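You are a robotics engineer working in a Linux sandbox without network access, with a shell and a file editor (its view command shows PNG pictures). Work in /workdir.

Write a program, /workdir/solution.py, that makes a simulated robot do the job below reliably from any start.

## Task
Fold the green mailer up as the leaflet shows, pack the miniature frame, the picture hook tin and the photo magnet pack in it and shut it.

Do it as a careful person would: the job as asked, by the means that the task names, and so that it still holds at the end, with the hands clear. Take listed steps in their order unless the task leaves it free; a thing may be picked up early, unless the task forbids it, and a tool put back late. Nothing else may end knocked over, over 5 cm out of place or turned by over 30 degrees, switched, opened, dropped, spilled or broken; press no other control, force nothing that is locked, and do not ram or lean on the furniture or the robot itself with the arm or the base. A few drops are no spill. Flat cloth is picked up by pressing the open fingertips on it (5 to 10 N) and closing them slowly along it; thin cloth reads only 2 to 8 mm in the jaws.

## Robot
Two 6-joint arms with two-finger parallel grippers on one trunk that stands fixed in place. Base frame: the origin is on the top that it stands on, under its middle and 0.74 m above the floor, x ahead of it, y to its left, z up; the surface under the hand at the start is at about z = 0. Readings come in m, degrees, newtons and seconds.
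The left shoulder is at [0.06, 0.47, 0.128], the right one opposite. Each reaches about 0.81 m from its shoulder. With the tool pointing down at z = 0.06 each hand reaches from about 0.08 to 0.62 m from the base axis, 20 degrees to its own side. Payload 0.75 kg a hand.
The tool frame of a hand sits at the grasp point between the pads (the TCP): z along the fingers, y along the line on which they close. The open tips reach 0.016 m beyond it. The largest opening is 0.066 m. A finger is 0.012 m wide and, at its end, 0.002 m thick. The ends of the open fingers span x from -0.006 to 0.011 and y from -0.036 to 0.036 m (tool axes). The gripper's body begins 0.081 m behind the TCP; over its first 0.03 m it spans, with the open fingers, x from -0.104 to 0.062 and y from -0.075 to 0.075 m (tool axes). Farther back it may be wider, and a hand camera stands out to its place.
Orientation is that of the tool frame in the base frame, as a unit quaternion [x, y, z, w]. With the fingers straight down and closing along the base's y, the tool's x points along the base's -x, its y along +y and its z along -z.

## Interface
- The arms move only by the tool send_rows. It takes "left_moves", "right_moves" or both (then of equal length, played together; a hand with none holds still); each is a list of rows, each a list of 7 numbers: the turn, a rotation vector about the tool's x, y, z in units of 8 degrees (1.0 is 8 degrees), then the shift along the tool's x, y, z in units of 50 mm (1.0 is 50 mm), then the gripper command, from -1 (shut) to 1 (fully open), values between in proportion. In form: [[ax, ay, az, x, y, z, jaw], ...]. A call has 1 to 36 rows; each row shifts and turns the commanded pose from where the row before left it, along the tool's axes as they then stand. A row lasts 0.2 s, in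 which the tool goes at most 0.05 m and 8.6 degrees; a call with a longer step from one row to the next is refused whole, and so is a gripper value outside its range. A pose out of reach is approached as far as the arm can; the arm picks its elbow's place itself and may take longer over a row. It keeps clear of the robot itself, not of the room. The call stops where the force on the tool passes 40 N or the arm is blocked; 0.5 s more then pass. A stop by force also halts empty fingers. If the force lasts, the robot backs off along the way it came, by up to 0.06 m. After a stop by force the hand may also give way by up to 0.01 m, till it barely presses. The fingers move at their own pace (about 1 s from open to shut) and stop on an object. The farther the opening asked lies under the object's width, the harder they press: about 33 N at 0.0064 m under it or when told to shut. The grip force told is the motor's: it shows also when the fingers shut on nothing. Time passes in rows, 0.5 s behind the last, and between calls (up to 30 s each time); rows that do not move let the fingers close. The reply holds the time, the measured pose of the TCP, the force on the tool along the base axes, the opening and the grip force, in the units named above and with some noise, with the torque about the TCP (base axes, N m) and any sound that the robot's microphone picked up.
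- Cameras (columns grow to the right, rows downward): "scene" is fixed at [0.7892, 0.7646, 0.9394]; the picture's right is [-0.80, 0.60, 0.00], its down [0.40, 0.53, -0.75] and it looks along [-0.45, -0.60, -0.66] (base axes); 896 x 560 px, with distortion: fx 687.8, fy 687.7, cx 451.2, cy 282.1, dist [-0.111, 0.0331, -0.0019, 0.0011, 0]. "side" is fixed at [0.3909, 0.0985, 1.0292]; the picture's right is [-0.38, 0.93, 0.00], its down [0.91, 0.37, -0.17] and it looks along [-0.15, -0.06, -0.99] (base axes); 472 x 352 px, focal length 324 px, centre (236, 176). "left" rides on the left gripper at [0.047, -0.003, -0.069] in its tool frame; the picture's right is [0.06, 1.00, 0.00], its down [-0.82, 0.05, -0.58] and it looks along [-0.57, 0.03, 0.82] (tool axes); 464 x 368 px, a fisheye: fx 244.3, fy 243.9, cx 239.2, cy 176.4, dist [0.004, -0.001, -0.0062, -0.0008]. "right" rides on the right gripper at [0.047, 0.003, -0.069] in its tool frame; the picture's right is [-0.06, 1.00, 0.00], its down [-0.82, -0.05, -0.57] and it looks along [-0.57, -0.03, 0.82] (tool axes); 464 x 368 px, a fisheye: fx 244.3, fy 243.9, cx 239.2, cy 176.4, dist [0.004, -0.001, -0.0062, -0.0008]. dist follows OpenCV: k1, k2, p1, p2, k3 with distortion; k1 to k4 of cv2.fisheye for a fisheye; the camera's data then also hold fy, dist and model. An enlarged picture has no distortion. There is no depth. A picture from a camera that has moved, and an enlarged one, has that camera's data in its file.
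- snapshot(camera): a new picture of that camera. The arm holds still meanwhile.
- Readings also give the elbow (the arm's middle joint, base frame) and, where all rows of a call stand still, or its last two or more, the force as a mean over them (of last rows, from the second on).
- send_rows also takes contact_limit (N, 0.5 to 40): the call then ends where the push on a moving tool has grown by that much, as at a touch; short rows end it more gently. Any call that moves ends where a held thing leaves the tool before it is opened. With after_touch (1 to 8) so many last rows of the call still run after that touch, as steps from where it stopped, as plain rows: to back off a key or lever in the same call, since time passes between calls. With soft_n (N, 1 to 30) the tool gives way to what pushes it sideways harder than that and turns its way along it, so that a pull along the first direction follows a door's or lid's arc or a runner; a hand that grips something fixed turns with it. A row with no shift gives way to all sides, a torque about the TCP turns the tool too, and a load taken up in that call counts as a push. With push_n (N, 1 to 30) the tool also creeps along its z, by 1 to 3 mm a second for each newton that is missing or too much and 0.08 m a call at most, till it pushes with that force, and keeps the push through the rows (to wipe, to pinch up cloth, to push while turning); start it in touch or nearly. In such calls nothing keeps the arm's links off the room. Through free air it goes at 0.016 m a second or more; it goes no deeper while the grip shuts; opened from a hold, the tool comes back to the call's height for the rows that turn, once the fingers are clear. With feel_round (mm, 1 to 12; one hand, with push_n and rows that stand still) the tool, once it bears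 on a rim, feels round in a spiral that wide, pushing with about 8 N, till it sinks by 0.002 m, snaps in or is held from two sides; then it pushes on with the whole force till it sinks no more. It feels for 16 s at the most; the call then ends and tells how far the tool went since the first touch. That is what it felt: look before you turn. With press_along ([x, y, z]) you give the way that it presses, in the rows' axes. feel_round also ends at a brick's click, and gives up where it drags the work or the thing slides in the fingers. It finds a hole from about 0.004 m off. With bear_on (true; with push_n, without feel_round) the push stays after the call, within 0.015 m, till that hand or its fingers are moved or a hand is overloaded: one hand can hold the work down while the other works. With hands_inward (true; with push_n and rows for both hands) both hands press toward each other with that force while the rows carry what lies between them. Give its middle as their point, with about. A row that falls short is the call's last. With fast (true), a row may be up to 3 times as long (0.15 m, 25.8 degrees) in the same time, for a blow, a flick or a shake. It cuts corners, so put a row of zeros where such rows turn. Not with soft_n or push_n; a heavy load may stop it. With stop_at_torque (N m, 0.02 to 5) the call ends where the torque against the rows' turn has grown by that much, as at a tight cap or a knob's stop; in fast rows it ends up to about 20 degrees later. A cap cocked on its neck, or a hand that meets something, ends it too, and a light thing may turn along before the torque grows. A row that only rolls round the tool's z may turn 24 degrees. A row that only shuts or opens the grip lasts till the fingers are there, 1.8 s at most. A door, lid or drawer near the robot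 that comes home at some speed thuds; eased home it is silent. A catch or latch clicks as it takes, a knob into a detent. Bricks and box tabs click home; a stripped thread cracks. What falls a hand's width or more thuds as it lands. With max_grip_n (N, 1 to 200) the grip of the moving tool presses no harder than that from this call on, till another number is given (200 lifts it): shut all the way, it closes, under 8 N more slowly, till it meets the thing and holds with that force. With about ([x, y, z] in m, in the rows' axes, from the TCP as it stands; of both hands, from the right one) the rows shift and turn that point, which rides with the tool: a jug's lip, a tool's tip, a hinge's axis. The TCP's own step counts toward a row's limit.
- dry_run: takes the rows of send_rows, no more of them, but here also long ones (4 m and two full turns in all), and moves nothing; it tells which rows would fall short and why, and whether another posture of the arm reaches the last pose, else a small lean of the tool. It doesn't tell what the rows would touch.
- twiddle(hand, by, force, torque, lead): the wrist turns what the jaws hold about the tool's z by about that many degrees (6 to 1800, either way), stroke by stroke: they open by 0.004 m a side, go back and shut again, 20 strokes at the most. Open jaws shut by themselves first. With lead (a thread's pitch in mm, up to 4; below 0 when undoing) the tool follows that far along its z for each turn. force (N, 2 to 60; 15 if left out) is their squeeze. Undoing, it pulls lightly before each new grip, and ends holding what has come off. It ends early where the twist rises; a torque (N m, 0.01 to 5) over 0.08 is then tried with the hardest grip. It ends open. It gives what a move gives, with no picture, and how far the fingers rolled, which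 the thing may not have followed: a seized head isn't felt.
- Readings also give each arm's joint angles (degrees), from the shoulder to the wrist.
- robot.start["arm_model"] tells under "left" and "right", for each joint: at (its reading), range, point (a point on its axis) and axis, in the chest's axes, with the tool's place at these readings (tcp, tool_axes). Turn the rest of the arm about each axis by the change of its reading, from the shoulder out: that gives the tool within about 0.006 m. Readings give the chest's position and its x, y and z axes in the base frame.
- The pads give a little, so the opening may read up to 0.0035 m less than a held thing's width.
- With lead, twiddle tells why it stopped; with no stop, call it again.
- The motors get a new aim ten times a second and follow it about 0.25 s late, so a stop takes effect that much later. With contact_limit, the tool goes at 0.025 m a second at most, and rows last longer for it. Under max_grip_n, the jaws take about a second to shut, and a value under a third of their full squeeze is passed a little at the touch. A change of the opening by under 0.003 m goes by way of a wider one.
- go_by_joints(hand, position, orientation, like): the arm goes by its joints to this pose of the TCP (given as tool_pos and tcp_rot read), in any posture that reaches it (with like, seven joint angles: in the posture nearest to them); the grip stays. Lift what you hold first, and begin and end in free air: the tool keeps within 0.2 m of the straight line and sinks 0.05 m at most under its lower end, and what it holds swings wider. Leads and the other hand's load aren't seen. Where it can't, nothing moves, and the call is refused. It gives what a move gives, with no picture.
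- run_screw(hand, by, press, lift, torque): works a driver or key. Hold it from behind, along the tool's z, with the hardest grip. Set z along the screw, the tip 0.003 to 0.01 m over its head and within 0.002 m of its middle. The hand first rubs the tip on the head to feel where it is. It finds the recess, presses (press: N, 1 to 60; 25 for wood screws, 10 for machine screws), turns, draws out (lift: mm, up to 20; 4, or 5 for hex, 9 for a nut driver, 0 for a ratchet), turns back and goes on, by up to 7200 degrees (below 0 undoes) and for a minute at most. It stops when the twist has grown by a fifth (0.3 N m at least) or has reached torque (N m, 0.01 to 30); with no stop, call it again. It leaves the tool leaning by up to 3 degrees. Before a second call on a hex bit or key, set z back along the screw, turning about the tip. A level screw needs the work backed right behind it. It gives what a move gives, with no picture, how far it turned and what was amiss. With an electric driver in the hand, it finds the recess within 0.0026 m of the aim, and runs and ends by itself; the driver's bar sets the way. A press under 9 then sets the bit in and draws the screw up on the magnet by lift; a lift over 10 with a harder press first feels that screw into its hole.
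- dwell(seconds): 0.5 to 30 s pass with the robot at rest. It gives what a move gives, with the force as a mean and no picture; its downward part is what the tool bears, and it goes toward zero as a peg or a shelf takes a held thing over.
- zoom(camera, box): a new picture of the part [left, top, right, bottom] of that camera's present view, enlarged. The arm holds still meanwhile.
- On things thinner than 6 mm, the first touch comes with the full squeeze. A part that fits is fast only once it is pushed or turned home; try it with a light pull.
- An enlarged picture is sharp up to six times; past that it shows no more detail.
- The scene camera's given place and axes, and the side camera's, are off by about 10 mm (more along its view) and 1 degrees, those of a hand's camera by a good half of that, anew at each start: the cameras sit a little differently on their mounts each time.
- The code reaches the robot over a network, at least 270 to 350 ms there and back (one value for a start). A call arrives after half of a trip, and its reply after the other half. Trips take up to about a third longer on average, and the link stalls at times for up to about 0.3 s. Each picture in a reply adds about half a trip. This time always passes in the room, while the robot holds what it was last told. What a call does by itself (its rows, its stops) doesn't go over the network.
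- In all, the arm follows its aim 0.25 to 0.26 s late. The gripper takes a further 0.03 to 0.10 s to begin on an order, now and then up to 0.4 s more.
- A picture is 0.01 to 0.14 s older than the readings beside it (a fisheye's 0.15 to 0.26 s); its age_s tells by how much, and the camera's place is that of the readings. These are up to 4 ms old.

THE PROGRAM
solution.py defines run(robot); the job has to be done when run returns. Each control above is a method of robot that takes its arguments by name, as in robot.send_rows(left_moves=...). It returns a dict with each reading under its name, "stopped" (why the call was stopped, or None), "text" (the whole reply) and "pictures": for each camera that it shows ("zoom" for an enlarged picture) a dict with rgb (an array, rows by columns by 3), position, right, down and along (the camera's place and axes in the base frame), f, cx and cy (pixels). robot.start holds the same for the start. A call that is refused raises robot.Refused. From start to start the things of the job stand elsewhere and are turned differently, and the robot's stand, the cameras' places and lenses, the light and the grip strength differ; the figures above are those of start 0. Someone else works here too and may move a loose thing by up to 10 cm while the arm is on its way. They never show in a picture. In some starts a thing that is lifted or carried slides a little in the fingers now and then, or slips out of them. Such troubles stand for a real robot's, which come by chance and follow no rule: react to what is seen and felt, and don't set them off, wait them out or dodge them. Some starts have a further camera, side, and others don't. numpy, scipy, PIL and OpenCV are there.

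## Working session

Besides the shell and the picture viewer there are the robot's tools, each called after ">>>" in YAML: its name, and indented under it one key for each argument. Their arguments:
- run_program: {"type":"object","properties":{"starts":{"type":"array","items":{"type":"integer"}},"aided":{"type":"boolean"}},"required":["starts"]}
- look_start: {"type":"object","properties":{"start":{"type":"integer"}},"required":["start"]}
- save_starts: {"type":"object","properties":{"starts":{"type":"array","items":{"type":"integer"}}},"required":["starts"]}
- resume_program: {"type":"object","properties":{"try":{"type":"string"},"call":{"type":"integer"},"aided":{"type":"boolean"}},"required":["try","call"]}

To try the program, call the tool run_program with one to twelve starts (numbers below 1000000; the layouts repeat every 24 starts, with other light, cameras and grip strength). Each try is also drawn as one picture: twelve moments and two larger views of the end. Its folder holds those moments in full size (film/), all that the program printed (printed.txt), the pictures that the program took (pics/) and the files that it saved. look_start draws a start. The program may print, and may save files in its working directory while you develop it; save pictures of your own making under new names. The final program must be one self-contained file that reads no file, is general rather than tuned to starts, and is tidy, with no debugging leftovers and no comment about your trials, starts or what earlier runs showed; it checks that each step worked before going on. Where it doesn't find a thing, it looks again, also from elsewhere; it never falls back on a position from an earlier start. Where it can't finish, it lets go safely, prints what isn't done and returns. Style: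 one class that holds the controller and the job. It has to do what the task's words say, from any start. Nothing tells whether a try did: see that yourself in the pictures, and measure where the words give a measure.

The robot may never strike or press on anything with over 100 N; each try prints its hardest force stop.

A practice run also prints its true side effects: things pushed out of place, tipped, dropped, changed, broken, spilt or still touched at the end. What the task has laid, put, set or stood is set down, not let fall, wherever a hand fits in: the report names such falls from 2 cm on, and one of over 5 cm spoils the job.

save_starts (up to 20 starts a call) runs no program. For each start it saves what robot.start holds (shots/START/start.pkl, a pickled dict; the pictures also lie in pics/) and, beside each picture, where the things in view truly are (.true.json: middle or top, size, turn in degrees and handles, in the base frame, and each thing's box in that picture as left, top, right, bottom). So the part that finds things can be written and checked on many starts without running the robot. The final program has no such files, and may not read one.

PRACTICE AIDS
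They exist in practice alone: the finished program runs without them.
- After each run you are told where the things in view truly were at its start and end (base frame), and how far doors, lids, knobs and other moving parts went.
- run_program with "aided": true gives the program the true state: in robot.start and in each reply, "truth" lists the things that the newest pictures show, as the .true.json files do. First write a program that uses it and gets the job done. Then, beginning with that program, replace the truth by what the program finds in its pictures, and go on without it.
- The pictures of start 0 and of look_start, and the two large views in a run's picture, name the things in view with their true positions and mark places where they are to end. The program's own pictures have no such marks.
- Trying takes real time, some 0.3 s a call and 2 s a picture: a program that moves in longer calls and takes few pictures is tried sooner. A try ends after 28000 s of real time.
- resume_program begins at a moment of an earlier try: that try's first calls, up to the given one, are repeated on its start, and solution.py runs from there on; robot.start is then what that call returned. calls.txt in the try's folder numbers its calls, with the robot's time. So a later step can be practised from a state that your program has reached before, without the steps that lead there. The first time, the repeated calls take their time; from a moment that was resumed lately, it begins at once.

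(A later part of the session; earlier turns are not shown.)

```bash
cd /workdir; sed -n 45,95p dev/src/b_see.py; cat dev/src/c_move.py dev/src/e_run.py
```

```text
        return view

    def mask_robot(self, view):
        """The robot mirrors the table's colour here and there, so nothing counts as wood where it stands."""
        camera = self.camera(view, self.state)
        parts = [block((-50, 50), (-50, 50), (0, 80))]
        for hand in HANDS:
            tip, axes, points, _ = forward(hand, self.joints(hand))
            gap = self.opening(hand) / 2
            finger = np.vstack([block((-9, 9), (gap - 4, gap + 6), (3, 3)),
                                block((-30, 30), (gap, gap + 30), (-65, -65))])
            parts += [part @ axes.T + tip for part in (finger, finger * [1, -1, 1], *HAND_BODY)]
            parts.append(np.vstack([point + block(*[(-28, 28)] * 3) for point in points[2:4]]))
        for part in parts:
            pixels, depths = self.project(view, camera, part)
            if depths.min() > 5:
                for colour in ('wood', 'white'):
                    cv2.fillConvexPoly(view[colour], cv2.convexHull(np.int32(pixels)), 0)

    def hand_view(self, hand):
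        return self.view_of(hand, self.call('snapshot', camera=hand)['pictures'][hand])

    def scene_view(self, middle, radius):
        """The scene camera's enlarged view of a ball."""
        place, axes = self.placed(self.scene)
        offset = (middle - place) @ axes
        pixel = self.scene['f'] * offset[:2] / offset[2] + [self.scene['cx'], self.scene['cy']]
        half = self.scene['f'] * radius / offset[2] * np.array([1.3, 0.85])
        size = np.array(self.scene['rgb'].shape[1::-1])
        box = [*np.clip(pixel - half, 0, size - 40), *np.clip(pixel + half, 40, size)]
        reply = self.call('zoom', camera='scene', box=[int(edge) for edge in box])
        return self.view_of('scene', reply['pictures']['zoom'])

    def camera(self, view, state, slack=np.zeros(6)):
        """Where a view's camera truly is, and its twists for each of its errors and for the view's own slack."""
        errors = state[ERRORS[view['name']]]
        if view['name'] in HANDS:
            tip, carrier, points, lines = forward(view['name'], view['joints'] + errors[:6])
            twists = [turning(points, lines)]
            place, axes = self.mounts[view['name']]
        else:
            tip, carrier, twists = np.zeros(3), np.eye(3), []
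            place, axes = self.placed(self.scene)
        place = tip + carrier @ (place + errors[-6:-3]) + slack[:3]
        axes = rotation(slack[3:]) @ carrier @ rotation(errors[-3:]) @ axes
        for ways in (carrier.T, np.eye(3)):
            twists += [shifting(ways), turning(place, ways)]
        return Camera(place, axes, np.vstack(twists))

    @staticmethod
    def project(view, camera, points):
    # The mailer's frame

    def to_base(self, point, box=None):
        box = self.state if box is None else box
        return rz(box[2]) @ point + [box[0], box[1], 0]

    def to_mailer(self, point):
        return rz(-self.state[2]) @ (point - [self.state[0], self.state[1], 0])

    def pose(self, point, axes, jaw=0, finger=0, force=(0, 0, 0), box=None):
        """A pose given in the mailer's frame; with `finger` 1 or -1, that fingertip is the one at the point."""
        turn = rz((self.state if box is None else box)[2])
        axes = turn @ axes
        return Pose(self.to_base(point, box) - axes[:, 1] * finger * jaw / 2, axes, jaw, turn @ force)

    def shifted(self, hand, shift, jaw=None):
        """The hand's present goal, shifted in the mailer's frame and without force."""
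        goal = self.goal[hand]
        return Pose(goal.tip + rz(self.state[2]) @ shift, goal.axes, goal.jaw if jaw is None else jaw)

    # The arms

    def call(self, control, **arguments):
        try:
            reply = getattr(self.robot, control)(**arguments)
        except self.robot.Refused as refusal:
            raise RuntimeError(f'a move was refused ({refusal})') from refusal
        if 'time' in reply:
            self.reading = reply
        return reply

    def read(self, hand):
        axes = Rotation.from_quat(self.reading[hand + '_tcp_rot']).as_matrix()
        return 1000 * np.array(self.reading[hand + '_tool_pos']) + TIP * axes[:, 2], axes

    def read_joints(self, hand):
        return inverse(hand, *self.read(hand), near=np.delete(self.reading[hand + '_joint angles'], 2))

    def offsets(self, hand):
        return self.state[ERRORS[hand]][:6]

    def joints(self, hand):
        return self.read_joints(hand) + self.offsets(hand)

    def here(self, hand):
        """Where the hand truly is."""
        return Pose(*forward(hand, self.joints(hand))[:2], self.goal[hand].jaw)

    def opening(self, hand):
        return 1000 * self.reading[hand + '_gripper_width']

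    def settle(self, hand):
        """Work out, from where a free hand has come to rest, the command that holds it there."""
        self.sent[hand] = forward(hand, self.read_joints(hand) - lag(self.joints(hand), self.way[hand]))[:2]

    def anchor(self, hand):
        """Take the hand's present place as its goal, as after a stop."""
        self.goal[hand], self.aimed[hand], self.way[hand] = self.here(hand), self.joints(hand), np.zeros(6)
        self.settle(hand)

    def command_for(self, hand, pose, steady):
        """The command that brings the soft arm to a pose and makes it exert the pose's force."""
        joints = inverse(hand, pose.tip, pose.axes, self.aimed[hand])
        if (joints < JOINT_LOW).any() or (joints > JOINT_HIGH).any():
            raise RuntimeError(f'the {hand} arm would pass a joint limit')
        if not steady:
            self.way[hand] = np.clip(self.way[hand] + (joints - self.aimed[hand]) / 0.08, -1, 1)
        self.aimed[hand] = joints
        _, _, points, lines = forward(hand, joints)
        wind_up = np.degrees((lines * np.cross(pose.tip - points, pose.force)).sum(1) / JOINT_STIFFNESS)
        return forward(hand, joints - self.offsets(hand) - lag(joints, self.way[hand]) + wind_up)[:2]

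    def rows_to(self, commands, jaws):
        """The same number of rows for each hand, from the last commands to new ones."""
        steps = {}
        for hand, (tip, axes) in commands.items():
            old_tip, old_axes = self.sent[hand]
            steps[hand] = (tip - old_tip - TIP * (axes - old_axes)[:, 2], turn_between(old_axes, axes))
        count = 1 + int(max(max(np.linalg.norm(shift) / 49.5, np.linalg.norm(turn) / 8.48)
                            for shift, turn in steps.values()))
        rows = {}
        for hand, (shift, turn) in steps.items():
            stages = [self.sent[hand][1] @ rotation(turn * i / count) for i in range(count)]
            rows[hand] = [np.r_[turn / 8 / count, axes.T @ shift / 50 / count, 2 * jaws[hand] / OPEN - 1].tolist()
                          for axes in stages]
            self.sent[hand] = commands[hand]
        return rows

    def move(self, paths, speed=180, spin=36, hold=0, steady=False):
        """Take hands through lists of poses, in step. A holding hand leans against the other hand's force.

        `steady` leaves the allowance for joint friction as it is, which keeps a fingertip on the table.
        """
        paths = {hand: path if isinstance(path, list) else [path] for hand, path in paths.items()}
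        if self.holder and self.holder[0] in paths:
            self.holder = None
        holding = self.holder and self.holder[0]
        if holding:
            held = self.holder[1]
            paths[holding] = [held._replace(force=held.force - 0.6 * pose.force * [1, 1, 0])
                              for pose in paths[HAND_AT[-SIDE[holding]]]]
        rows = {hand: [] for hand in paths}
        for index in range(max(map(len, paths.values()))):
            legs = {hand: (self.goal[hand], path[min(index, len(path) - 1)]) for hand, path in paths.items()}
            turns = {hand: turn_between(start.axes, end.axes) for hand, (start, end) in legs.items()}
            seconds = max(max(np.linalg.norm(end.tip - start.tip) / speed, np.linalg.norm(turns[hand]) / spin)
                          for hand, (start, end) in legs.items())
            for part in np.linspace(0, 1, max(1, int(np.ceil(seconds / 0.2 - 1e-6))) + 1)[1:]:
                commands = {}
                for hand, (start, end) in legs.items():
                    between = Pose(start.tip + part * (end.tip - start.tip), start.axes @ rotation(part * turns[hand]),
                                   end.jaw, start.force + part * (end.force - start.force))
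                    commands[hand] = self.command_for(hand, between, steady or hand == holding)
                for hand, more in self.rows_to(commands, {hand: end.jaw for hand, (_, end) in legs.items()}).items():
                    rows[hand] += more
            self.goal.update({hand: end for hand, (_, end) in legs.items()})
        return self.play({hand: some + [[0.] * 6 + some[-1][6:]] * hold for hand, some in rows.items()})

    def play(self, rows):
        """Send rows. Returns why they stopped, if they did, and all that the robot told."""
        told = ''
        for first in range(0, max(map(len, rows.values())), 36):
            reply = self.call('send_rows', **{hand + '_moves': some[first:first + 36] for hand, some in rows.items()})
            told += reply['text']
            if reply['stopped'] or 'out of reach' in reply['text']:
                for hand in HANDS:
                    self.anchor(hand)
                return reply['stopped'] or 'out of reach', told
        return '', told

    def insist(self, hand, path, **options):
        """A move that goes on where card slipping out of the jaws has stopped it."""
        heard = ''
        for _ in range(3):
            stopped, told = self.move({hand: path}, **options)
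            heard += told
            if 'held thing' not in stopped:
                break
            path = path[-1:]
        return heard

    def fly(self, paths, **options):
        """A move that ends in free air."""
        if not self.move(paths, **options)[0]:
            for hand in paths:
                self.settle(hand)

    def go(self, goals):
        """A long move in free air: the fingertips go straight while the wrists turn as their joints would."""
        paths = {}
        for hand, goal in goals.items():
            start, end = self.aimed[hand], inverse(hand, goal.tip, goal.axes)
            if start[4] < 0:
                end = flip_wrist(end)
            parts = np.linspace(0, 1, int(abs(end - start).max() / 25) + 2)[1:]
            tip = self.goal[hand].tip
            paths[hand] = [Pose(tip + part * (goal.tip - tip), forward(hand, start + part * (end - start))[1], goal.jaw)
                           for part in parts]
        self.fly(paths, speed=220, spin=42)

    def swing_wrist(self, hand, pose, flipped):
        """Go by the joints to a pose, with the wrist bent the usual or the other way."""
        joints = inverse(hand, pose.tip, pose.axes)
        if flipped:
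            joints = flip_wrist(joints)
        tip, axes = forward(hand, joints - self.offsets(hand))[:2]
        self.call('go_by_joints', hand=hand, position=((tip - TIP * axes[:, 2]) / 1000).tolist(),
                  orientation=Rotation.from_matrix(axes).as_quat().tolist(), like=np.insert(joints, 2, 0).tolist())
        self.anchor(hand)

    def land(self, poses, force):
        """Lower fingertips till they press on what lies under them."""
        self.move({hand: pose._replace(force=-force * UP) for hand, pose in poses.items()}, speed=40, hold=1)
        for hand in poses:
            goal = self.goal[hand]
            self.goal[hand] = goal._replace(tip=np.r_[goal.tip[:2], self.here(hand).tip[2]])

    def hold_on(self, hand, force):
        """From now on the hand holds the mailer down where it is."""
        self.holder = (hand, self.goal[hand]._replace(force=-force * UP))

    def press_down(self, hand, spot, axes, force=10, over=50):
        """Hold the mailer down with a fingertip."""
        self.fly({hand: self.pose((*spot, over), axes)})
        self.move({hand: self.pose((*spot, 14), axes)})
        self.land({hand: self.pose((*spot, 4), axes)}, 7)
        self.hold_on(hand, force)

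    def rise(self, hand, height):
        first = self.shifted(hand, 25 * UP)
        self.fly({hand: [first, first._replace(tip=np.r_[first.tip[:2], height])]})

    def park(self, *hands):
        self.go({hand: Pose(np.array([310, 400 * SIDE[hand], 220]), tool(0, 90), OPEN) for hand in hands})



def run(robot):
    job = MailerPacker(robot)
    for name, step in job.steps():
        step()
```

```bash
cd /workdir; sed -n 1,330p dev/src/d_job.py
```

```text
    # Getting to know the scene

    def survey(self):
        """Find the blank, calibrate arms and cameras on it, and measure where the table ends."""
        self.park(*HANDS)
        whole = self.view_of('scene', self.call('snapshot', camera='scene')['pictures']['scene'])
        self.state[:3] = 230, 0, 0
        self.state[:3] = self.search(whole, self.state, 240, np.arange(-180, 180, 5))
        middle = self.to_base((-70, 0, 0))
        views = []
        state = self.add_view(views, self.state, self.scene_view(middle, 400))
        for hand in HANDS:
            side = SIDE[hand]
            for x, y, z, tilt, toward, roll in TOUR:
                tip = np.array([x, side * y + state[1] / 2 + 10 + 35 * side, z])
                self.go({hand: Pose(tip, tool(tilt, side * toward, roll if side > 0 else 180 - roll), OPEN)})
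                self.call('dwell', seconds=0.5)
                state = self.add_view(views, state, self.hand_view(hand))
                self.state = state[:STATE_SIZE].copy()
                self.anchor(hand)
            self.rise(hand, 170)
            self.park(hand)
        state = self.add_view(views, state, self.scene_view(middle, 400))
        names = [view['name'] for view in views]
        if names.count('scene') < 2 or min(map(names.count, HANDS)) < 6:
            raise RuntimeError('the blank was not seen well enough')
        self.state = self.calibrate(views, state, 0, (4, 2, 2)).state[:STATE_SIZE]
        self.table_edge = self.find_table_edge(views)
        for hand in HANDS:
            self.anchor(hand)

    def slide(self, goal, spots=None, height=120):
        """Slide the mailer to an x, y and yaw under two fingertips."""
        self.look()
        yaw = self.state[2]
        spots = spots or {'left': ((10, 82), tool(20, 95 - yaw)), 'right': ((0, -110), tool(10, -95 - yaw, 180))}

        def above(z):
            return {hand: self.pose((*spot, z), axes) for hand, (spot, axes) in spots.items()}

        self.go(above(height))
        self.look()
        self.fly(above(16))
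        self.land(above(4), 8)
        for attempt in range(6):
            self.look()
            box = self.state[:3].copy()
            if (abs(goal - box) < [8, 8, 3.5]).all():
                break
            stages = np.linspace(box, box + (goal - box) * [1.05, 1.05, 1.25], int(abs(goal - box)[2] / 10) + 2)
            paths = {}
            for hand in spots:
                tips = [self.to_base(self.to_mailer(self.goal[hand].tip), stage) for stage in stages]
                paths[hand] = [Pose(end, self.goal[hand].axes, 0, 1.2 * unit(end - start) - 8 * UP)
                               for start, end in zip(tips, tips[1:])]
            self.move(paths, speed=90)
            self.state[:3] = goal
        self.fly({hand: [Pose(self.here(hand).tip + z * UP, self.goal[hand].axes) for z in (4, 30, height)]
                  for hand in spots})
        self.look()
        if (abs(goal - self.state[:3]) > [20, 20, 8]).any():
            raise RuntimeError('the mailer did not slide into place')

    # Lifting flat flaps

    def flap_edge(self, hinge, azimuth, width):
        """Poses of the outer fingertip of the open hand: `x` beyond a flat flap's edge, pushing in and down."""
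        outward = rz(azimuth)[:, 0]

        def at(x, z, tilt, push=0, press=0):
            return self.pose([*hinge, 0] + (width + x) * outward + z * UP, tool(tilt, azimuth), OPEN, 1,
                             -push * outward - press * UP)
        return at

    def prise(self, hand, crease, hinge, azimuth, width, lift=None):
        """Get a fingertip under the edge of a flat flap and lift it. Returns the table's height as felt.

        A first push and lift leaves the edge a little off the table; a second, more slanted push goes under it.
        """
        at, outward = self.flap_edge(hinge, azimuth, width), rz(azimuth)[:, 0]
        lift = lift or [(*arc((1, 0, 0), width - less, angle)[::2], tilt, push) for angle, less, tilt, push in
                        ((13, 0, 20, 4), (28, 2, 23, 3), (42, 7, 26, 2.5), (60, 14, 27, 2))]
        guesses = {crease: (60, 45, 0)} if 'outer' not in crease else {crease: (36, 20, 0)}
        press, table = 0, 2

        def fingertip():
            here = self.here(hand)
            point = self.to_mailer(here.tip + here.axes[:, 1] * OPEN / 2) - [*hinge, 0]
            return point @ outward - width, point[2]

        def push_in(tilt, push):
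            nonlocal press, table
            self.move({hand: [at(5, 18, tilt), at(4, 10, tilt)]})
            self.land({hand: at(4, table - 1, tilt)}, 3)
            start, table = fingertip()
            self.move({hand: [at(x, table, tilt, force, press) for x, force in
                              ((start, 0), (0, 2), (0, push), (0, push))]}, speed=20, steady=True)
            end, height = fingertip()
            if height > table + 1.6:
                press += 3
            elif end > 3 and start - end < 3:
                press -= 3
                self.move({hand: [at(0, table, tilt, push, press)] * 2}, steady=True)

        self.fly({hand: [at(10, 110, 10), at(10, 30, 10)]})
        for attempt in range(6):
            self.look({crease: (0, 15, 30)} if attempt else None)
            if self.angle(crease) > 12 and 'outer' not in crease:
                raise RuntimeError('a flap stayed half way up')
            push_in(8, 5)
            self.move({hand: at(0, table + 16, 8)}, speed=100, steady=True)
            push_in(20, 4.5)
            self.move({hand: [at(x - width, table + z, tilt, push) for x, z, tilt, push in lift]}, speed=100,
                      steady=True)
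            if 'outer' in crease:
                self.expect({crease.replace('outer', 'top'): 17, crease.replace('outer', 'inner'): 17})
            self.look(guesses)
            if self.angle(crease) > 0.5 * guesses[crease][0]:
                return table
            self.fly({hand: at(8, 35, 10)})
        raise RuntimeError(f'the {crease} flap did not come up')

    def scoop(self, hand, crease, hinge, azimuth, width):
        """Lift a flap from below where it juts out over the table's edge."""
        at = self.flap_edge(hinge, azimuth, width)
        self.fly({hand: at(14, 60, 20)})
        self.look()
        self.move({hand: at(12, -10, 22)})
        self.move({hand: [at(-3, -10, 22, 2), at(-4, -10, 22, 3)]}, speed=40, hold=1)
        self.move({hand: [at(*arc((1, 0, 0), width - less, angle)[::2] - [width, 0], tilt, push)
                          for angle, less, tilt, push in
                          ((4, 5, 22, 3), (15, 6, 22, 3), (28, 7, 23, 3), (42, 10, 26, 2.5), (60, 14, 27, 2))]},
                  speed=80)
        self.look({crease: (60, 45, 0)})
        if self.angle(crease) < 30:
            raise RuntimeError(f'the {crease} flap did not come up')
        return 0

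    def behind_flap(self, hinge, azimuth, length, table=0):
        """Poses of the outer fingertip behind a lifted flap; `firm` allows for the spring of its crease."""
        outward = rz(azimuth)[:, 0]

        def at(angle, radius, tilt, jaw, firm=0):
            point = [*hinge, 1.5 + table] + arc(outward, radius, angle) + arc(outward, -2, angle + 90)
            force = arc(outward, firm * (0.42 * angle + 7) * length * 0.0135 / radius, angle + 90)
            return self.pose(point, tool(tilt, azimuth), jaw, 1, force)
        return at

    def crease_front(self):
        """Bend the front wall up once while the blank is flat, so that a finger can get behind it later."""
        overhang = self.table_edge < 405
        self.slide(np.array([305 if overhang else min(295, self.table_edge - 155), -135, 4]))
        if self.angle('front') < 12:
            holding = tool(35, 82)
            self.go({'left': self.pose((-15, 20, 110), holding), 'right': self.pose((135, -45, 110), tool(10, 0), OPEN)})
            self.press_down('left', (-15, 15), holding, over=30)
            table = (self.scoop if overhang else self.prise)('right', 'front', (56.5, -45), 0, 71)
            at = self.behind_flap((56.5, -45), 0, 183, table)
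            self.move({'right': sweep(at, [(70, 56, 25, 60, 1), (98, 56, 25, 50, 1), (40, 56, 25, 50, 0)], 15)
                       + [at(40, 85, 20, 50)]}, speed=120)
            self.expect({'front': 50})
            self.rise('right', 110)
            self.rise('left', 110)
            self.look({'front': (50, 35)})

    def crease_back_ear(self):
        """Bend one ear of the back wall half way up, as a handle for that wall."""
        if abs(self.state[0] - 305) > 18:
            self.slide(np.array([305, -135, 4]))
        holding = tool(24, -20, -90)
        self.go({'left': self.pose((-60, 160, 130), tool(15, 90), OPEN), 'right': self.pose((-85, -20, 130), holding)})
        self.press_down('right', (-95, -20), holding)
        table = self.prise('left', 'back ear+', (-97, 90), 90, 53.8)
        at = self.behind_flap((-97, 90), 90, 66, table)
        self.move({'left': sweep(at, [(60, 40, 27, 66, 1), (88, 40, 25, 60, 1), (35, 40, 25, 60, 0)], 15)
                   + [at(35, 70, 25, 60)]})
        self.expect({'back ear+': 46})
        self.rise('left', 110)
        self.rise('right', 110)
        self.look({'back ear+': (46, 30)})

    # The front and back walls

    @staticmethod
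    def wall_force(angle, radius, way):
        """The force that bends a wall this far; past 130 degrees its ears bear on the card and have to give."""
        torque = 2.5 * (0.42 * angle + 7) + np.interp(angle, [130, 140, 150, 165], [0, 250, 750, 1100])
        return arc((way, 0, 0), torque / radius, 90 + min(angle + 22, 180))

    def creep(self, hand, at, angle, height):
        """Lean on an overfolded wall till the fingertip has sunk to a height; only so will it stay upright."""
        for _ in range(10):
            force = self.call('dwell', seconds=2)[hand + '_force'][2]
            if self.low_fingertip(hand) <= height:
                break
            if force < 24:
                angle += min(4, (27 - force) / 2.5)
                self.move({hand: at(angle)}, speed=40)

    def low_fingertip(self, hand):
        here = self.here(hand)
        return here.tip[2] - abs(here.axes[2, 1]) * here.jaw / 2

    def raise_back(self):
        """Turn the back wall up by its ear, and press it well past upright with the other hand."""
        holding = tool(12, -90, -90)
        self.go({'left': self.pose((-60, 300, 220), tool(25, 65), 30), 'right': self.pose((10, -200, 110), holding)})
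        self.swing_wrist('left', self.pose((-60, 280, 200), tool(30, 60, 180), 30), True)
        self.press_down('right', (10 if self.table_edge > 350 else -5, -190), holding, 6)
        self.look()
        box = None

        def on_ear(wall, ear, twist=0, press=0, lead=0, jaw=0, back_off=0):
            axes, origin = folded({'back': wall, 'back ear+': ear})['back ear+']
            grip = ry(lead) @ axes @ rz(twist) @ tool(90, 90, 180)
            point = axes @ [-56.5 - np.interp(wall, [45, 128], [48, 43]), 106, 1.5] + origin
            return self.pose(point - back_off * grip[:, 2], grip, jaw, 0, -press * UP, box)

        ear = self.angle('back ear+')
        self.fly({'left': [on_ear(0, ear + 2, -12, jaw=36, back_off=gap) for gap in (100, 50)]})
        self.look()
        self.move({'left': [on_ear(0, 48, -12, jaw=30, back_off=25), on_ear(0, 52, -12, jaw=16)]}, speed=80)
        self.move({'left': on_ear(0, 52, -12)}, hold=3)
        box = self.state[:3].copy()
        turn = [(0, 52, -12, 0, 0), (45, 35, 8, 1.5, 14), (88, 5, 22, 2, 10), (128, -20, 22, 4, 5), (150, -38, 17, 3, 0)]
        self.move({'left': sweep(on_ear, turn[:4])}, speed=70)
        self.look({'back': (122, 110, 0), 'lid': (0, 12), 'back ear+': (-15, 40)})
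        if self.angle('back') < 95:
            raise RuntimeError('the back wall did not come up')
        roll = self.state[2] - 152

        def on_wall(angle, firm=1, gap=3):
            point = [-56.5, 10, 1.5] + arc((-1, 0, 0), 62, angle) + arc((-1, 0, 0), -gap, angle + 90)
            return self.pose(point, tool(25, -132, roll), force=firm * self.wall_force(angle, 62, -1))

        self.fly({'right': [self.shifted('right', 30 * UP), self.pose((-10, -230, 70), holding),
                            self.pose((-70, -200, 80), tool(15, -132, roll)),
                            self.pose((-55, 10, 80), tool(25, -132, roll)), on_wall(128, 0, 15)]})
        further = sweep(on_ear, turn[3:], 5)
        self.move({'left': further, 'right': [on_wall(a) for a in np.linspace(128, 152, len(further))]}, speed=40)
        self.move({'left': on_ear(158, -45, 17, jaw=18)._replace(axes=further[-1].axes), 'right': on_wall(153)},
                  speed=40, hold=2)
        self.creep('right', on_wall, 153, 26)
        self.move({'left': [on_ear(150, -38, 17, jaw=18)] + [on_ear(150, -38, 17)] * 4, 'right': on_wall(152, 0.5)},
                  speed=50)
        self.move({'left': [on_ear(140, -34, 18, 2)] + [on_ear(128, -28, 22, 3)] * 3,
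                   'right': [on_wall(143, 0.2), on_wall(128, 0, 15), self.pose((-60, -60, 90), tool(25, -132, roll)),
                             self.pose((-60, -220, 110), tool(10, -120, -120))]}, speed=120)
        self.move({'left': sweep(on_ear, [(128, -28, 22, 3), (95, -25, 22, 0)], 15)}, speed=100)
        self.move({'left': [on_ear(95, -25, 22, jaw=30)] * 4 + [on_ear(95, -25, 22, jaw=30, back_off=70)]}, speed=100)
        self.expect({'back': 90, 'back ear+': -25, 'back ear-': -30})
        self.move({'left': self.pose((-60, 290, 190), tool(40, 70, 180)),
                   'right': self.pose((60, -200, 130), tool(10, -45, -45))})
        self.swing_wrist('left', self.pose((-20, 280, 200), tool(25, 90)), False)
        self.look({'back': (90, 80, 100), 'lid': (0, 10, -10), 'back ear+': (-25,), 'back ear-': (-30,)})

    def raise_front(self):
        """Push the front wall over from behind, well past upright."""
        holding = tool(35, 82)
        self.slide(np.array([277, -118, 0]), {'left': ((-20, 122), holding), 'right': ((-20, -122), tool(35, -82, 180))})
        self.go({'right': self.pose((130, -60, 120), tool(10, 0), 60)})
        self.fly({'right': self.pose((130, 20, 100), tool(10, 0), 60)})
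        self.press_down('left', (-28, 120), holding, over=40)
        self.look()
        behind = self.behind_flap((56.5, 30), 0, 183)

        def at(angle, radius=60, tilt=24, jaw=34, firm=1):
            force = rz(self.state[2]) @ self.wall_force(angle, radius, 1)
            return behind(angle, radius, tilt, jaw)._replace(force=firm * force)

        turn = [(30, 58, 15, 60, 0), (60, 56, 20, 60, 1), (90, 56, 24, 50, 1), (120, 58, 24, 40, 1),
                (135, 58, 24, 36, 1), (147, 60, 24, 34, 1)]
        self.move({'right': [at(30, 90, 12, 60, 0)] + sweep(at, turn[:4])}, speed=100)
        self.move({'right': sweep(at, turn[3:])}, speed=50)
        self.creep('right', at, 147, 28)
        self.move({'right': sweep(at, [(152, 60, 24, 34, 0.5), (140, 56, 24, 36, 0.2), (85, 55, 24, 50, 0),
                                       (70, 55, 24, 50, 0), (70, 90, 12, 50, 0)], 15)})
        self.expect({'front': 88, 'front ear+': -30, 'front ear-': -30})
        self.rise('right', 120)
        self.rise('left', 130)
        self.look({'front': (88, 76, 100, 50), 'front ear+': (-30,), 'front ear-': (-30,)})

    # The sides

    def fold_ear(self, side, way):
        """Fold in an ear of the front (way 1) or back (way -1) wall: sweep it round, then squeeze it to the wall."""
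        hand, wall = HAND_AT[side], 'front' if way > 0 else 'back'
        ear = f'{wall} ear{SUFFIX[side]}'
        self.look()
        lean = np.tan(np.radians(90 - self.angle(wall)))

        def at(inward, outward, z, jaw=OPEN, firm=0, leaning=1):
            axes = tool(55 if way > 0 else np.interp(z, [30, 44], [66, 73]), 90 * side, 90)
            point = (way * (56.5 - inward + leaning * lean * z), side * (90 + outward), z)
            return self.pose(point, axes, jaw, way * side, firm * unit([-way * outward, -side * inward, 0]))

        self.fly({hand: [at(30, 130, 100), at(12, 90, 40), at(12, 60, 32)]})
        self.move({hand: [at(12, 18, 30), at(36, 25, 30), at(50, 33, 30, 52), at(58, 35, 30, 40)]}, speed=80)
        self.fly({hand: [at(45, 45, 30), at(40, 72, 34), at(-28, 72, 34)]})
        self.move({hand: [at(-28, 35, 30), at(-5, 35, 30), at(10, 32, 30, firm=0.3), at(24, 24, 30, firm=0.6),
                          at(33, 12, 32, firm=0.8), at(37, -2, 36, firm=1), at(36, -16, 41, firm=1),
                          at(32, -27, 44, firm=1)]}, speed=80)
        self.move({hand: [at(20, -27, 44, 40, 0, 0.6), at(8, -27, 44, 16, 0, 0.3), at(5, -27, 44, 4, 0, 0)]},
                  speed=40, hold=2)
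        self.move({hand: [at(23, -27, 44, 20, 0, 0), *(at(43, y, 44, 40, 0, 0) for y in (-27, -27, -3, 45)),
                          at(43, 90, 60, OPEN, 0, 0)]}, speed=100)
        self.look({ear: (90, 70, 45, 10)})

    def fold_ears(self, side):
        hand, other = HAND_AT[side], HAND_AT[-side]
        if not self.holder:
            holding = tool(25, -65 * side, 90 + 90 * side)
            self.go({other: self.pose((10, -60 * side, 140), holding)})
            self.press_down(other, (5, -25 * side), holding, over=60)
        self.swing_wrist(hand, self.pose((70, 200 * side, 150), tool(55, 90 * side, 90), OPEN), True)
        self.fold_ear(side, 1)
        self.fold_ear(side, -1)
        self.move({hand: self.pose((0, 230 * side, 170), tool(40, 90 * side, 90), OPEN)})
        self.swing_wrist(hand, self.pose((0, 230 * side, 150), tool(10, 90 * side, 90 - 90 * side), OPEN), False)

    @staticmethod
    def side_point(angle, along, share=0.51, most=90):
        """Y and Z of a point along a side's inner wall when that points an angle above the outward level."""
        outer = min(most, share * angle)
        parts = ((71.1, outer), (6.9, (outer + angle) / 2), (along, angle))
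        return [93.2, 1.5] + sum(length * np.array([cos(slope), sin(slope)]) for length, slope in parts)

    def roll_side(self, side):
        """Raise a side, roll its inner wall down over the ears, and press its tabs into the slots."""
        hand, sign = HAND_AT[side], SUFFIX[side]
```

```bash
cd /workdir; sed -n 330,600p dev/src/d_job.py; cat dev/devrun.py dev/mk2.py
```

```text
        hand, sign = HAND_AT[side], SUFFIX[side]

        def at(y, z, tilt, jaw=OPEN, finger=1, press=0):
            return self.pose((14, side * y, z), tool(tilt, 90 * side, 90 - 90 * side), jaw, finger * side, -press * UP)

        def over(angle, along, tilt):
            return at(*self.side_point(angle, along, 0.7, 84) + [3 * sin(angle), -3 * cos(angle)], tilt, finger=-1)

        if side > 0:
            self.prise(hand, 'outer+', (8, 93.2), 90, 149.3,
                       [(*self.side_point(angle, along) - [93.2, 0], tilt, push) for angle, along, tilt, push in
                        ((12, 71, 20, 4), (26, 69, 23, 3), (45, 63, 26, 2), (70, 56, 27, 1))])
        else:
            self.look()
            self.fly({hand: [at(252, 110, 20), at(252, 30, 30), at(252, 9, 30)]})
            holder = other, held = self.holder
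            tipping, pivot = rotation(10 * side * rz(self.state[2])[:, 0]), self.to_base((0, -95 * side, 0))
            tipped = Pose(pivot + tipping @ (held.tip - pivot), tipping @ held.axes, 0, -2 * UP)
            self.move({other: tipped}, spin=12, steady=True)
            self.move({hand: at(232, 9, 30)}, speed=60)
            self.move({hand: [at(*self.side_point(angle, 64), 30) for angle in (14, 26)], other: [tipped, held]},
                      speed=80, spin=12, steady=True)
            self.holder = holder
            self.move({hand: [at(*self.side_point(45, 60), 27), at(*self.side_point(70, 56), 27)]}, speed=100)
        self.move({hand: [at(*self.side_point(angle, 50), 27) for angle in range(85, 135, 15)]}, speed=100)
        self.fly({hand: [at(*self.side_point(100, 50), 27), at(*self.side_point(70, 50), 27), at(200, 130, 27),
                         at(225, 140, 27, finger=-1)]})
        self.look({'outer' + sign: (35, 20, 0), 'top' + sign: (12,), 'inner' + sign: (12,)})
        self.move({hand: [at(220, 80, 30, finger=-1)] + [over(angle, 56, 30) for angle in range(45, 140, 15)]}, speed=100)
        self.move({hand: [over(150, 56, 28), over(165, 55, 25), over(180, 54, 22)]}, speed=50)
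        self.move({hand: [over(195, 54, 19), over(210, 54, 16)]}, speed=40)
        self.insist(hand, [at(97, z, tilt, jaw, press=2) for z, tilt, jaw in
                           ((28, 12, 52), (20, 10, 44), (17, 8, 36), (17, 6, 30))], speed=30)
        self.move({hand: at(97, 17, 4, 26, press=1)})
        heard = self.insist(hand, [at(90, 17, 2, 0)], hold=6)
        for jaw, z, press in ((7, 11, 10), (8, 8, 10), (9, 5, 10), (10, 5, 12)):
            if 'click' in heard:
                break
            heard = self.move({hand: at(90, z, 2, jaw, 0, press)}, hold=5)[1]
        if 'click' not in heard:
            raise RuntimeError('the tabs of a side did not click home')
        z = self.here(hand).tip[2]
        self.move({hand: at(90, z, -3, 9, 0, 3)}, steady=True)
        self.insist(hand, [at(90, z, -3, 0, 0, 3)], hold=2, steady=True)
        self.expect({'outer' + sign: 90, 'top' + sign: 81, 'inner' + sign: 99, 'front ear' + sign: 90,
                     'back ear' + sign: 90})
        self.let_go()
        self.hold_on(hand, 3)

    def let_go(self):
        """Take the holding hand off the mailer, to its own side."""
        if self.holder:
            hand = self.holder[0]
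            point = self.to_mailer(self.goal[hand].tip)
            jaw = 26 if point[2] > 20 or abs(point[1]) > 70 else 0
            axes = rz(-self.state[2]) @ self.goal[hand].axes
            self.move({hand: self.shifted(hand, 0 * UP, jaw)}, hold=2, steady=True)
            self.fly({hand: [self.shifted(hand, (110 - point[2]) * UP),
                             self.pose((max(30, point[0] + 20), 220 * SIDE[hand], 150), axes, jaw)]})

    def carry(self):
        """Draw the box by its finished side to where the right arm has room for the other side."""
        self.look()
        box, here = self.state[:3].copy(), self.here('left')
        goal = np.array([min(280, self.table_edge - 65), 5, 0])
        self.move({'left': [Pose(self.to_base(self.to_mailer(here.tip), stage), rz(stage[2] - box[2]) @ here.axes, 0,
                                 -3 * UP) for stage in np.linspace(box, goal, 4)[1:]]}, speed=100)
        self.state[:3] = goal
        self.hold_on('left', 7)

    # Packing

    def grasp_axes(self, name, place):
        """The fingers straddle a thing's width, with the wrist leaning away from the shoulder."""
        away = bearing(place[:2] - [60, 470])
        length, width, _ = THINGS[name]
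        return tool(12, away + (wrap(place[2] - away, 180) if length > width else 0), -90)

    def locate(self, name):
        """Bring the left hand over a thing and return its place, looking from elsewhere if it isn't seen."""
        middle = np.array([190., 340, 0])
        place = self.find_thing(self.scene_view(middle, 330), name, middle, 270, 2)
        for lookout in (*LOOKOUTS, None):
            for _ in range(3):
                if place is None:
                    break
                self.go({'left': Pose(np.r_[place[:2], 110], self.grasp_axes(name, place), OPEN)})
                over, place = place, self.find_thing(self.hand_view('left'), name, place, 110, 1)
                if place is not None and np.linalg.norm((place - over)[:2]) < 15:
                    return place
            if lookout:
                self.go({'left': Pose(np.array(lookout[:3]), tool(10, lookout[3], -90), OPEN)})
                place = self.find_thing(self.hand_view('left'), name, middle, 270, 2)
        raise RuntimeError(f'the {name} was not found')

    def pack(self, name):
        """Set a thing down in the middle of the box, on those that are already there."""
        self.let_go()
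        self.park('right')
        place = self.locate(name)
        axes, upright = self.grasp_axes(name, place), tool(12, 0, -90)

        def at(x, y, z, jaw=0):
            return self.pose((x, y, z), upright, jaw)

        def check_hold():
            if self.opening('left') < THINGS[name][1] - 8:
                raise RuntimeError(f'the {name} is not in the fingers')

        self.fly({'left': Pose(np.r_[place[:2], 40], axes, OPEN)})
        self.move({'left': Pose(np.r_[place[:2], 10], axes, OPEN)}, speed=80)
        self.move({'left': Pose(np.r_[place[:2], 10], axes, 0)}, hold=2)
        self.fly({'left': Pose(np.r_[place[:2], 105], axes, 0)})
        check_hold()
        self.go({'left': at(20, 140, 105)})
        self.look()
        check_hold()
        self.fly({'left': [at(15, 0, 100), at(-6, 0, 85)]})
        height = 7 + THING_HEIGHT * list(THINGS).index(name)
        self.move({'left': at(-7, 0, height + 9)}, speed=120)
        self.move({'left': at(-7, 0, height)}, speed=40, hold=1)
        self.move({'left': at(-7, 0, height, OPEN)}, hold=1)
        self.fly({'left': [at(-5, 0, 90, OPEN), at(20, 0, 125, OPEN), at(30, 150, 130, OPEN)]})

    # The lid

    def clamp_front(self, hand):
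        """Hold the box by its front wall."""
        side = SIDE[hand]

        def at(z, jaw):
            return self.pose((56.5, 57 * side, z), tool(0, 0, 90 - 90 * side), jaw)

        self.let_go()
        self.go({hand: at(125, 24)})
        self.look()
        self.fly({hand: at(90, 24)})
        self.move({hand: at(38, 24)}, speed=100)
        self.insist(hand, [at(38, 0)], hold=3, steady=True)
        self.move({hand: at(38, 0)._replace(force=-6 * UP)}, steady=True)
        self.hold_on(hand, 6)

    def crease_tuck(self):
        """Pinch the flap at the lid's end and turn it over."""
        self.fly({'left': self.pose((30, 230, 170), tool(10, 90), 40)})
        self.clamp_front('right')
        self.look({'lid': (0, 10)})
        lid = self.angle('back') + self.angle('lid') - 90

        def at(angle, lead=0, jaw=0, y=58):
            axes, origin = folded({'back': 90, 'lid': lid, 'tuck': angle})['tuck']
            return self.pose(axes @ [-256, y, 1.5] + origin, ry(lead) @ axes @ tool(90, 90, 180), jaw)

        self.go({'left': self.pose((0, 200, 200), tool(30, 90), 40)})
        self.swing_wrist('left', at(0, 0, 40, 130), True)
        self.fly({'left': at(0, 0, 40, 100)})
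        self.move({'left': at(0, 0, 40)}, speed=100)
        self.insist('left', [at(0)], hold=3)
        self.move({'left': sweep(at, [(0, 0), (60, 8), (114, 22)])})
        self.move({'left': sweep(at, [(114, 22), (60, 0)])})
        self.move({'left': at(60, 0, 40)}, hold=1)
        self.fly({'left': at(60, 0, 40, 170)})
        self.look({'tuck': (55, 40, 70, 0), 'lid': (self.angle('lid'),)})

    def fold_wing(self, side):
        """Fold in a wing of the lid, as the ears were."""
        hand = HAND_AT[side]
        if side < 0:
            self.clamp_front('left')
        self.look()
        lean = np.tan(np.radians(self.angle('back') + self.angle('lid') - 90))

        def at(inward, outward, jaw=OPEN, leaning=1):
            point = (inward - 56.5 + 58 * leaning * lean, side * (82 + outward), 130)
            return self.pose(point, tool(73, 90 * side, 90), jaw, -side)

        if self.aimed[hand][4] > 0:
            self.go({hand: self.pose((0, 200 * side, 170), tool(30, 90 * side, 90 - 90 * side), OPEN)})
            self.swing_wrist(hand, at(30, 130), True)
        else:
            self.go({hand: at(30, 130)})
        self.fly({hand: [at(30, 90), at(30, 60)]})
        self.move({hand: [at(30, 35), at(60, 40), at(72, 42, 52), at(76, 42, 44)]}, speed=80)
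        self.fly({hand: [at(60, 55), at(50, 85), at(-20, 85)]})
        self.move({hand: [at(*spot) for spot in ((-20, 42), (5, 42), (22, 38), (36, 28), (43, 13), (44, -3), (39, -18),
                                                 (32, -30))]}, speed=80)
        self.move({hand: [at(20, -30, 40, 0.6), at(8, -30, 16, 0.3), at(4, -30, 4, 0)]}, speed=40, hold=2)
        self.move({hand: [at(23, -30, 24, 0), at(45, -30, 50, 0), *(at(45, y, 54, 0) for y in (-30, -3, 55)),
                          at(45, 110, OPEN, 0)]}, speed=100)
        self.swing_wrist(hand, self.pose((30, 230 * side, 170), tool(10, 90 * side, 90 - 90 * side), OPEN), False)
        self.look({'wing' + SUFFIX[side]: (90, 70, 45, 10), 'lid': (self.angle('lid'),)})

    def astride(self, lid, tuck):
        """The open hand across the ridge of lid and flap: one fingertip behind the lid, one before the flap."""
        def way(angle):
            return np.array([sin(angle), 0, cos(angle)])

        ridge = [-56.5, -15, 72.3] + 108.7 * way(lid)
        front = ridge + 48 * way(lid + tuck) - 1.5 * way(lid + tuck + 90)
        down_lid = min(45, np.sqrt((48 * cos(tuck)) ** 2 + 63 ** 2 - 48 ** 2) - 48 * cos(tuck))
        span = front - (ridge - down_lid * way(lid) - 1.5 * way(lid + 90))
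        across, width = way(max(80, bearing(span[::-2]))), np.linalg.norm(span)
        fingers = rotation(20 * across) @ np.cross([0, 1, 0], across)
        return self.pose(front - width / 2 * across, np.c_[np.cross(fingers, across), -across, fingers], min(OPEN, width))

    def shut(self):
        """Bring the lid down with its flap bent in, so that it goes inside the front wall, and press it home."""
        self.let_go()
        backing = tool(55, 135)
        self.go({'left': self.pose((-100, 150, 110), backing)})
        self.look()
        self.fly({'left': [self.pose((-90, 10, 62), backing), self.pose((-72, -5, 58), backing)]})
        self.move({'left': self.pose((-58, -10, 58), backing)}, speed=40)
        self.look({'lid': (self.angle('lid'),), 'tuck': (self.angle('tuck'),)})
        start = (self.angle('back') + self.angle('lid') - 90, self.angle('tuck'))
        first = self.astride(*start)
        self.go({'right': Pose(first.tip - 60 * first.axes[:, 2], first.axes, OPEN)})
        self.fly({'right': Pose(first.tip - 20 * first.axes[:, 2], first.axes, OPEN)})
        self.move({'right': sweep(self.astride, [start, (25, 70), (40, 82), (46, 95), (48, 108), (50, 116)], 3)[1:]},
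                  speed=50, spin=20)
        trail = np.clip(self.goal['right'].tip - self.here('right').tip, -8, 8) * 0.7
        self.move({'right': [pose._replace(tip=pose.tip + trail) for pose in
                             sweep(self.astride, [(50, 116), (57, 116), (62, 112)], 3)]}, speed=50, spin=20)

        def on_lid(lid, tilt, press=0):
            return self.pose([-56.5, -15, 72.3] + ry(lid) @ [-1.5, 0, 64], ry(tilt) @ rx(20) @ tool(0, 0, 180), OPEN, 1,
                             -press * UP)

        self.move({'right': [on_lid(64, 15), on_lid(70, 5), on_lid(78, 0), on_lid(86, 0), on_lid(92, 0, 3)]},
                  speed=50, spin=20, hold=2)
        self.expect({'lid': 90, 'tuck': 90})
        self.fly({'right': [self.shifted('right', 60 * UP), self.shifted('right', (0, -150, 90))],
                  'left': [self.shifted('left', (-20, 20, 10)), self.shifted('left', (-30, 150, 70))]})
        self.park(*HANDS)
        self.look({'lid': (90, 70, 50), 'tuck': (90, 60)})
        if self.angle('lid') < 82:
            raise RuntimeError('the lid did not stay shut')

    # The whole job

    def steps(self):
        return [('finding the mailer', self.survey),
                ('creasing the front wall', self.crease_front),
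                ('creasing an ear', self.crease_back_ear),
                ('the back wall', self.raise_back),
                ('the front wall', self.raise_front),
                ('the left ears', lambda: self.fold_ears(1)),
                ('the left side', lambda: self.roll_side(1)),
                ('moving the box', self.carry),
                ('the right ears', lambda: self.fold_ears(-1)),
                ('the right side', lambda: self.roll_side(-1)),
                *((f'packing the {name}', lambda name=name: self.pack(name)) for name in THINGS),
                ('the lid\'s flap', self.crease_tuck),
                ('the left wing', lambda: self.fold_wing(1)),
                ('the right wing', lambda: self.fold_wing(-1)),
                ('shutting the lid', self.shut)]


# Fingertip x, y, z and tool tilt, azimuth and roll from which the left hand looks at the blank to calibrate.
TOUR = ((310, 60, 190, 5, 0, 0), (260, 70, 110, 60, 150, -90), (260, 120, 80, 30, 180, 180), (230, -10, 70, 30, 120, 30),
        (320, 30, 70, 15, 30, 90), (330, 140, 90, 60, 30, -30), (300, 30, 80, 60, 30, -120), (350, 40, 90, 60, 60, -150),
        (250, 30, 70, 45, 150, -60))
# Places and azimuths from which the left hand looks for a thing that the scene camera does not show.
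LOOKOUTS = ((260, 330, 230, -35), (140, 240, 230, -70), (330, 430, 230, -10))
import pickle,time,traceback,inspect,base64
LOG=open('log.txt','w')
def log(*a): print(*a,file=LOG,flush=True)
def ri(v): return str(np.round(v).astype(int).tolist()).replace(' ','')
def short(n):
    w=n.split()[2:]; g={'right':'+','left':'-'}.get(w[0],''); w=' '.join(w[1:] if g else w)
    return {'front wall':'front','back wall':'back','front ear':'front ear','back ear':'back ear','lid wing':'wing','outer wall':'outer','wall top':'top','inner wall':'inner','lid':'lid','tuck flap':'tuck'}.get(w,w.split()[-1])+g
AB=lambda n:n.replace('front ear','fe').replace('back ear','be').replace('front','F').replace('back','B').replace('outer','o').replace('inner','i').replace('top','t').replace('wing','w')
def where():
    f=[x for x in inspect.stack(0)[1:] if x.lineno<NSRC and x.function not in('move','fly','go','insist','play','call','<lambda>','land','look')]
    return ' '.join(f'{x.function}:{x.lineno}' for x in f[:1])
class DevPacker(MailerPacker):
    def __init__(s,robot):
        s.n=0; s.tr={}; s.ta={}; s.last={}
        if STATE:
            s.robot=robot; s.reading=robot.start; d=pickle.loads(STATE); s.__dict__.update(d)
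            s.goal={h:Pose(*g) for h,g in s.goal.items()}; s.holder=s.holder and (s.holder[0],Pose(*s.holder[1]))
        else: super().__init__(robot)
        s.marks={}; s.pics=[]; s.looks=[]; s.take(robot.start)
    def mark(s,name):
        d={k:v for k,v in s.__dict__.items() if k not in('robot','reading','marks','pics','looks','views')}; d['goal']={h:tuple(g) for h,g in s.goal.items()}; d['holder']=s.holder and (s.holder[0],tuple(s.holder[1]))
        d['scene']={k:v for k,v in s.scene.items() if k!='rgb'}|{'rgb':np.zeros(s.scene['rgb'].shape[:2]+(0,))}
        s.marks[name]=(s.n,pickle.dumps(d)); pickle.dump(s.marks,open('marks.pkl','wb')); log('MARK',name,s.n,'t',round(s.reading['time']),'cpu',round(time.process_time()),'real',time.strftime('%H:%M'))
    def take(s,r):
        for t in r.get('truth',[]):
            s.tr[t['name']]=t
            if 'now' in t and t['name'].startswith('green mailer '): s.ta[short(t['name'])]=t['now']
    def call(s,control,**k):
        try: r=super().call(control,**k)
        except RuntimeError as e: s.n+=REFUSED_COUNTS; log('  REFUSED',where(),str(e)[:200]); raise
        s.n+=1; s.take(r)
        if r.get('stopped'): log('  STOP',where(),r['stopped'][:110])
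        for l in r['text'].split('\n'):
            if 'heard' in l or 'short' in l: log('  TEXT',l[:140])
        return r
    def truebox(s):
        m=s.tr.get('green mailer'); return np.array([m['centre'][0]*1000,m['centre'][1]*1000,wrap(m['yaw']-90)]) if m else s.state[:3].copy()
    def changes(s):
        now=dict(s.ta); m=s.tr.get('green mailer'); o=[f'{AB(k)}={v:.0f}' for k,v in now.items() if abs(v-s.last.get(k,0))>=1.5 and s.last.update({k:v}) is None]
        if m:
            b=ri(s.truebox())+(f" tilt{m['tilt']}" if m['tilt'] else '')
            if b!=s.last.get('box'): o.append('box'+b); s.last['box']=b
        return ' '.join(o)
    def move(s,paths,**k):
        r=super().move(paths,**k); T=rz(-s.state[2])
        log(f' m{s.n} {where()}',' | '.join(f"{h[0].upper()}{ri(s.to_mailer(s.here(h).tip))} e{ri(T@(s.here(h).tip-s.goal[h].tip))} F{ri(T@s.reading[h+'_force'])} w{s.opening(h):.0f}" for h in paths),s.changes())
        return r
    def track(s,views,guesses):
        x0=s.state.copy(); b=super().track(views,guesses); x=b.state; s.views=(views,x); d=x[:3]-s.truebox()
        log(f'L{s.n} {where()}',''.join(v['name'][0] for v in views),f"{b.hits}/{b.misses}",'err',d.round(1),'sd',b.spread[:2].max().round(1),'slack',[round(float(np.linalg.norm(x[49+6*i:52+6*i])),1) for i,v in enumerate(views) if v['name']!='scene'],
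            ' '.join(f"{AB(n)}:{x[i]:.0f}({s.ta.get(n,0):.0f})" for n,i in CREASE.items() if n in guesses or (n in s.ta and abs(x[i]-s.ta[n])>5)),s.changes())
        s.save(views,dict(x0=x0,guesses=guesses,x=x)); return b
    def save(s,views,d):
        if SAVE: pickle.dump(d|dict(ta=dict(s.ta),box=s.truebox(),tr={n:s.tr.get(n) for n in THINGS},mounts=s.mounts,scene={k:v for k,v in s.scene.items() if k!='rgb'},where=where(),
            views=[{k:v[k] for k in('name','focal','centre','size','joints','reading') if k in v}|{'jpg':cv2.imencode('.jpg',v['rgb'][...,::-1],[cv2.IMWRITE_JPEG_QUALITY,93,cv2.IMWRITE_JPEG_SAMPLING_FACTOR,cv2.IMWRITE_JPEG_SAMPLING_FACTOR_444])[1]} for v in views]),open(f'look{s.n:04d}.pkl','wb'))
    def view_of(s,name,picture):
        v=super().view_of(name,picture); v['reading']={k:x for k,x in s.reading.items() if k.startswith(HANDS)}; return v
    def add_view(s,views,state,view):
        n=len(views); x=super().add_view(views,state,view); m=view.get('match'); log(f' cal{s.n}',view['name'],m and (int(m['hits']),int(m['misses'])),'' if len(views)>n else 'REJECTED'); s.save([view],dict(x0=state,x=x,cal=1)); return x
    def survey(s):
        super().survey(); log('CAL err',(s.state[:3]-s.truebox()).round(1),'edge',s.table_edge,'L',s.state[19:31].round(1),'R',s.state[31:43].round(1))
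    def find_thing(s,view,name,*a):
        p=super().find_thing(view,name,*a); t=s.tr.get(name)
        log(f'T{s.n}',view['name'],name,p,t and p is not None and ('err',(p[:2]-np.array(t['centre'][:2])*1000).round(1),wrap(p[2]-t['yaw'],180))); s.save([view],dict(x0=s.state.copy(),x=s.state.copy(),thing=(name,a))); return p
    def shot(s):
        v=s.scene_view(s.to_base((0,0,50)),260); cv2.imwrite(f'shot{s.n:04d}.jpg',v['rgb'][...,::-1])
REFUSED_COUNTS=0
def run(robot):
    s=DevPacker(robot); steps=s.steps()
    try:
        for i in range(FIRST,min(LAST+1,len(steps))):
            log('==',i,steps[i][0]); s.attempt(*steps[i]) if hasattr(s,'attempt') else steps[i][1](); s.mark(i+1)
        log('DONE',{AB(k):round(v) for k,v in s.ta.items()},[(ri(s.to_mailer(np.array(s.tr[n]['centre'])*1000))) for n in THINGS if n in s.tr])
    except Exception as e:
        log('FAILED',repr(e)[:200],[f'{f.name}:{f.lineno}' for f in traceback.extract_tb(e.__traceback__)[1:] if f.lineno<NSRC]); s.shot()
"mk2.py first last [runprefix]: dev build;  mk2.py final"
import sys,pickle,glob,base64
src=''.join(open(f).read() for f in sorted(glob.glob('/workdir/dev/src/*.py')))
if sys.argv[1]=='final':
    open('/workdir/solution.py','w').write(''.join(l for l in src.splitlines(True) if '#DEV' not in l)); sys.exit()
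first,last=int(sys.argv[1]),int(sys.argv[2]); st='STATES={}\n'
if first:
    S={}
    for d in sum((glob.glob(f'/workdir/runs/{p}*') for p in sys.argv[3:]),[]):
        n,b=pickle.load(open(d+'/marks.pkl','rb'))[first]; print(d.split('/')[-1],'call',n); st=f'STATE_={base64.b64encode(b)!r}\n'
dev=open('/workdir/dev/devrun.py').read()
open('/workdir/solution.py','w').write(src+f'NSRC={src.count(chr(10))}; FIRST={first}; LAST={last}; SAVE=1\n'+dev+st+('STATE=base64.b64decode(STATE_)\n' if first else 'STATE=None\n'))
```

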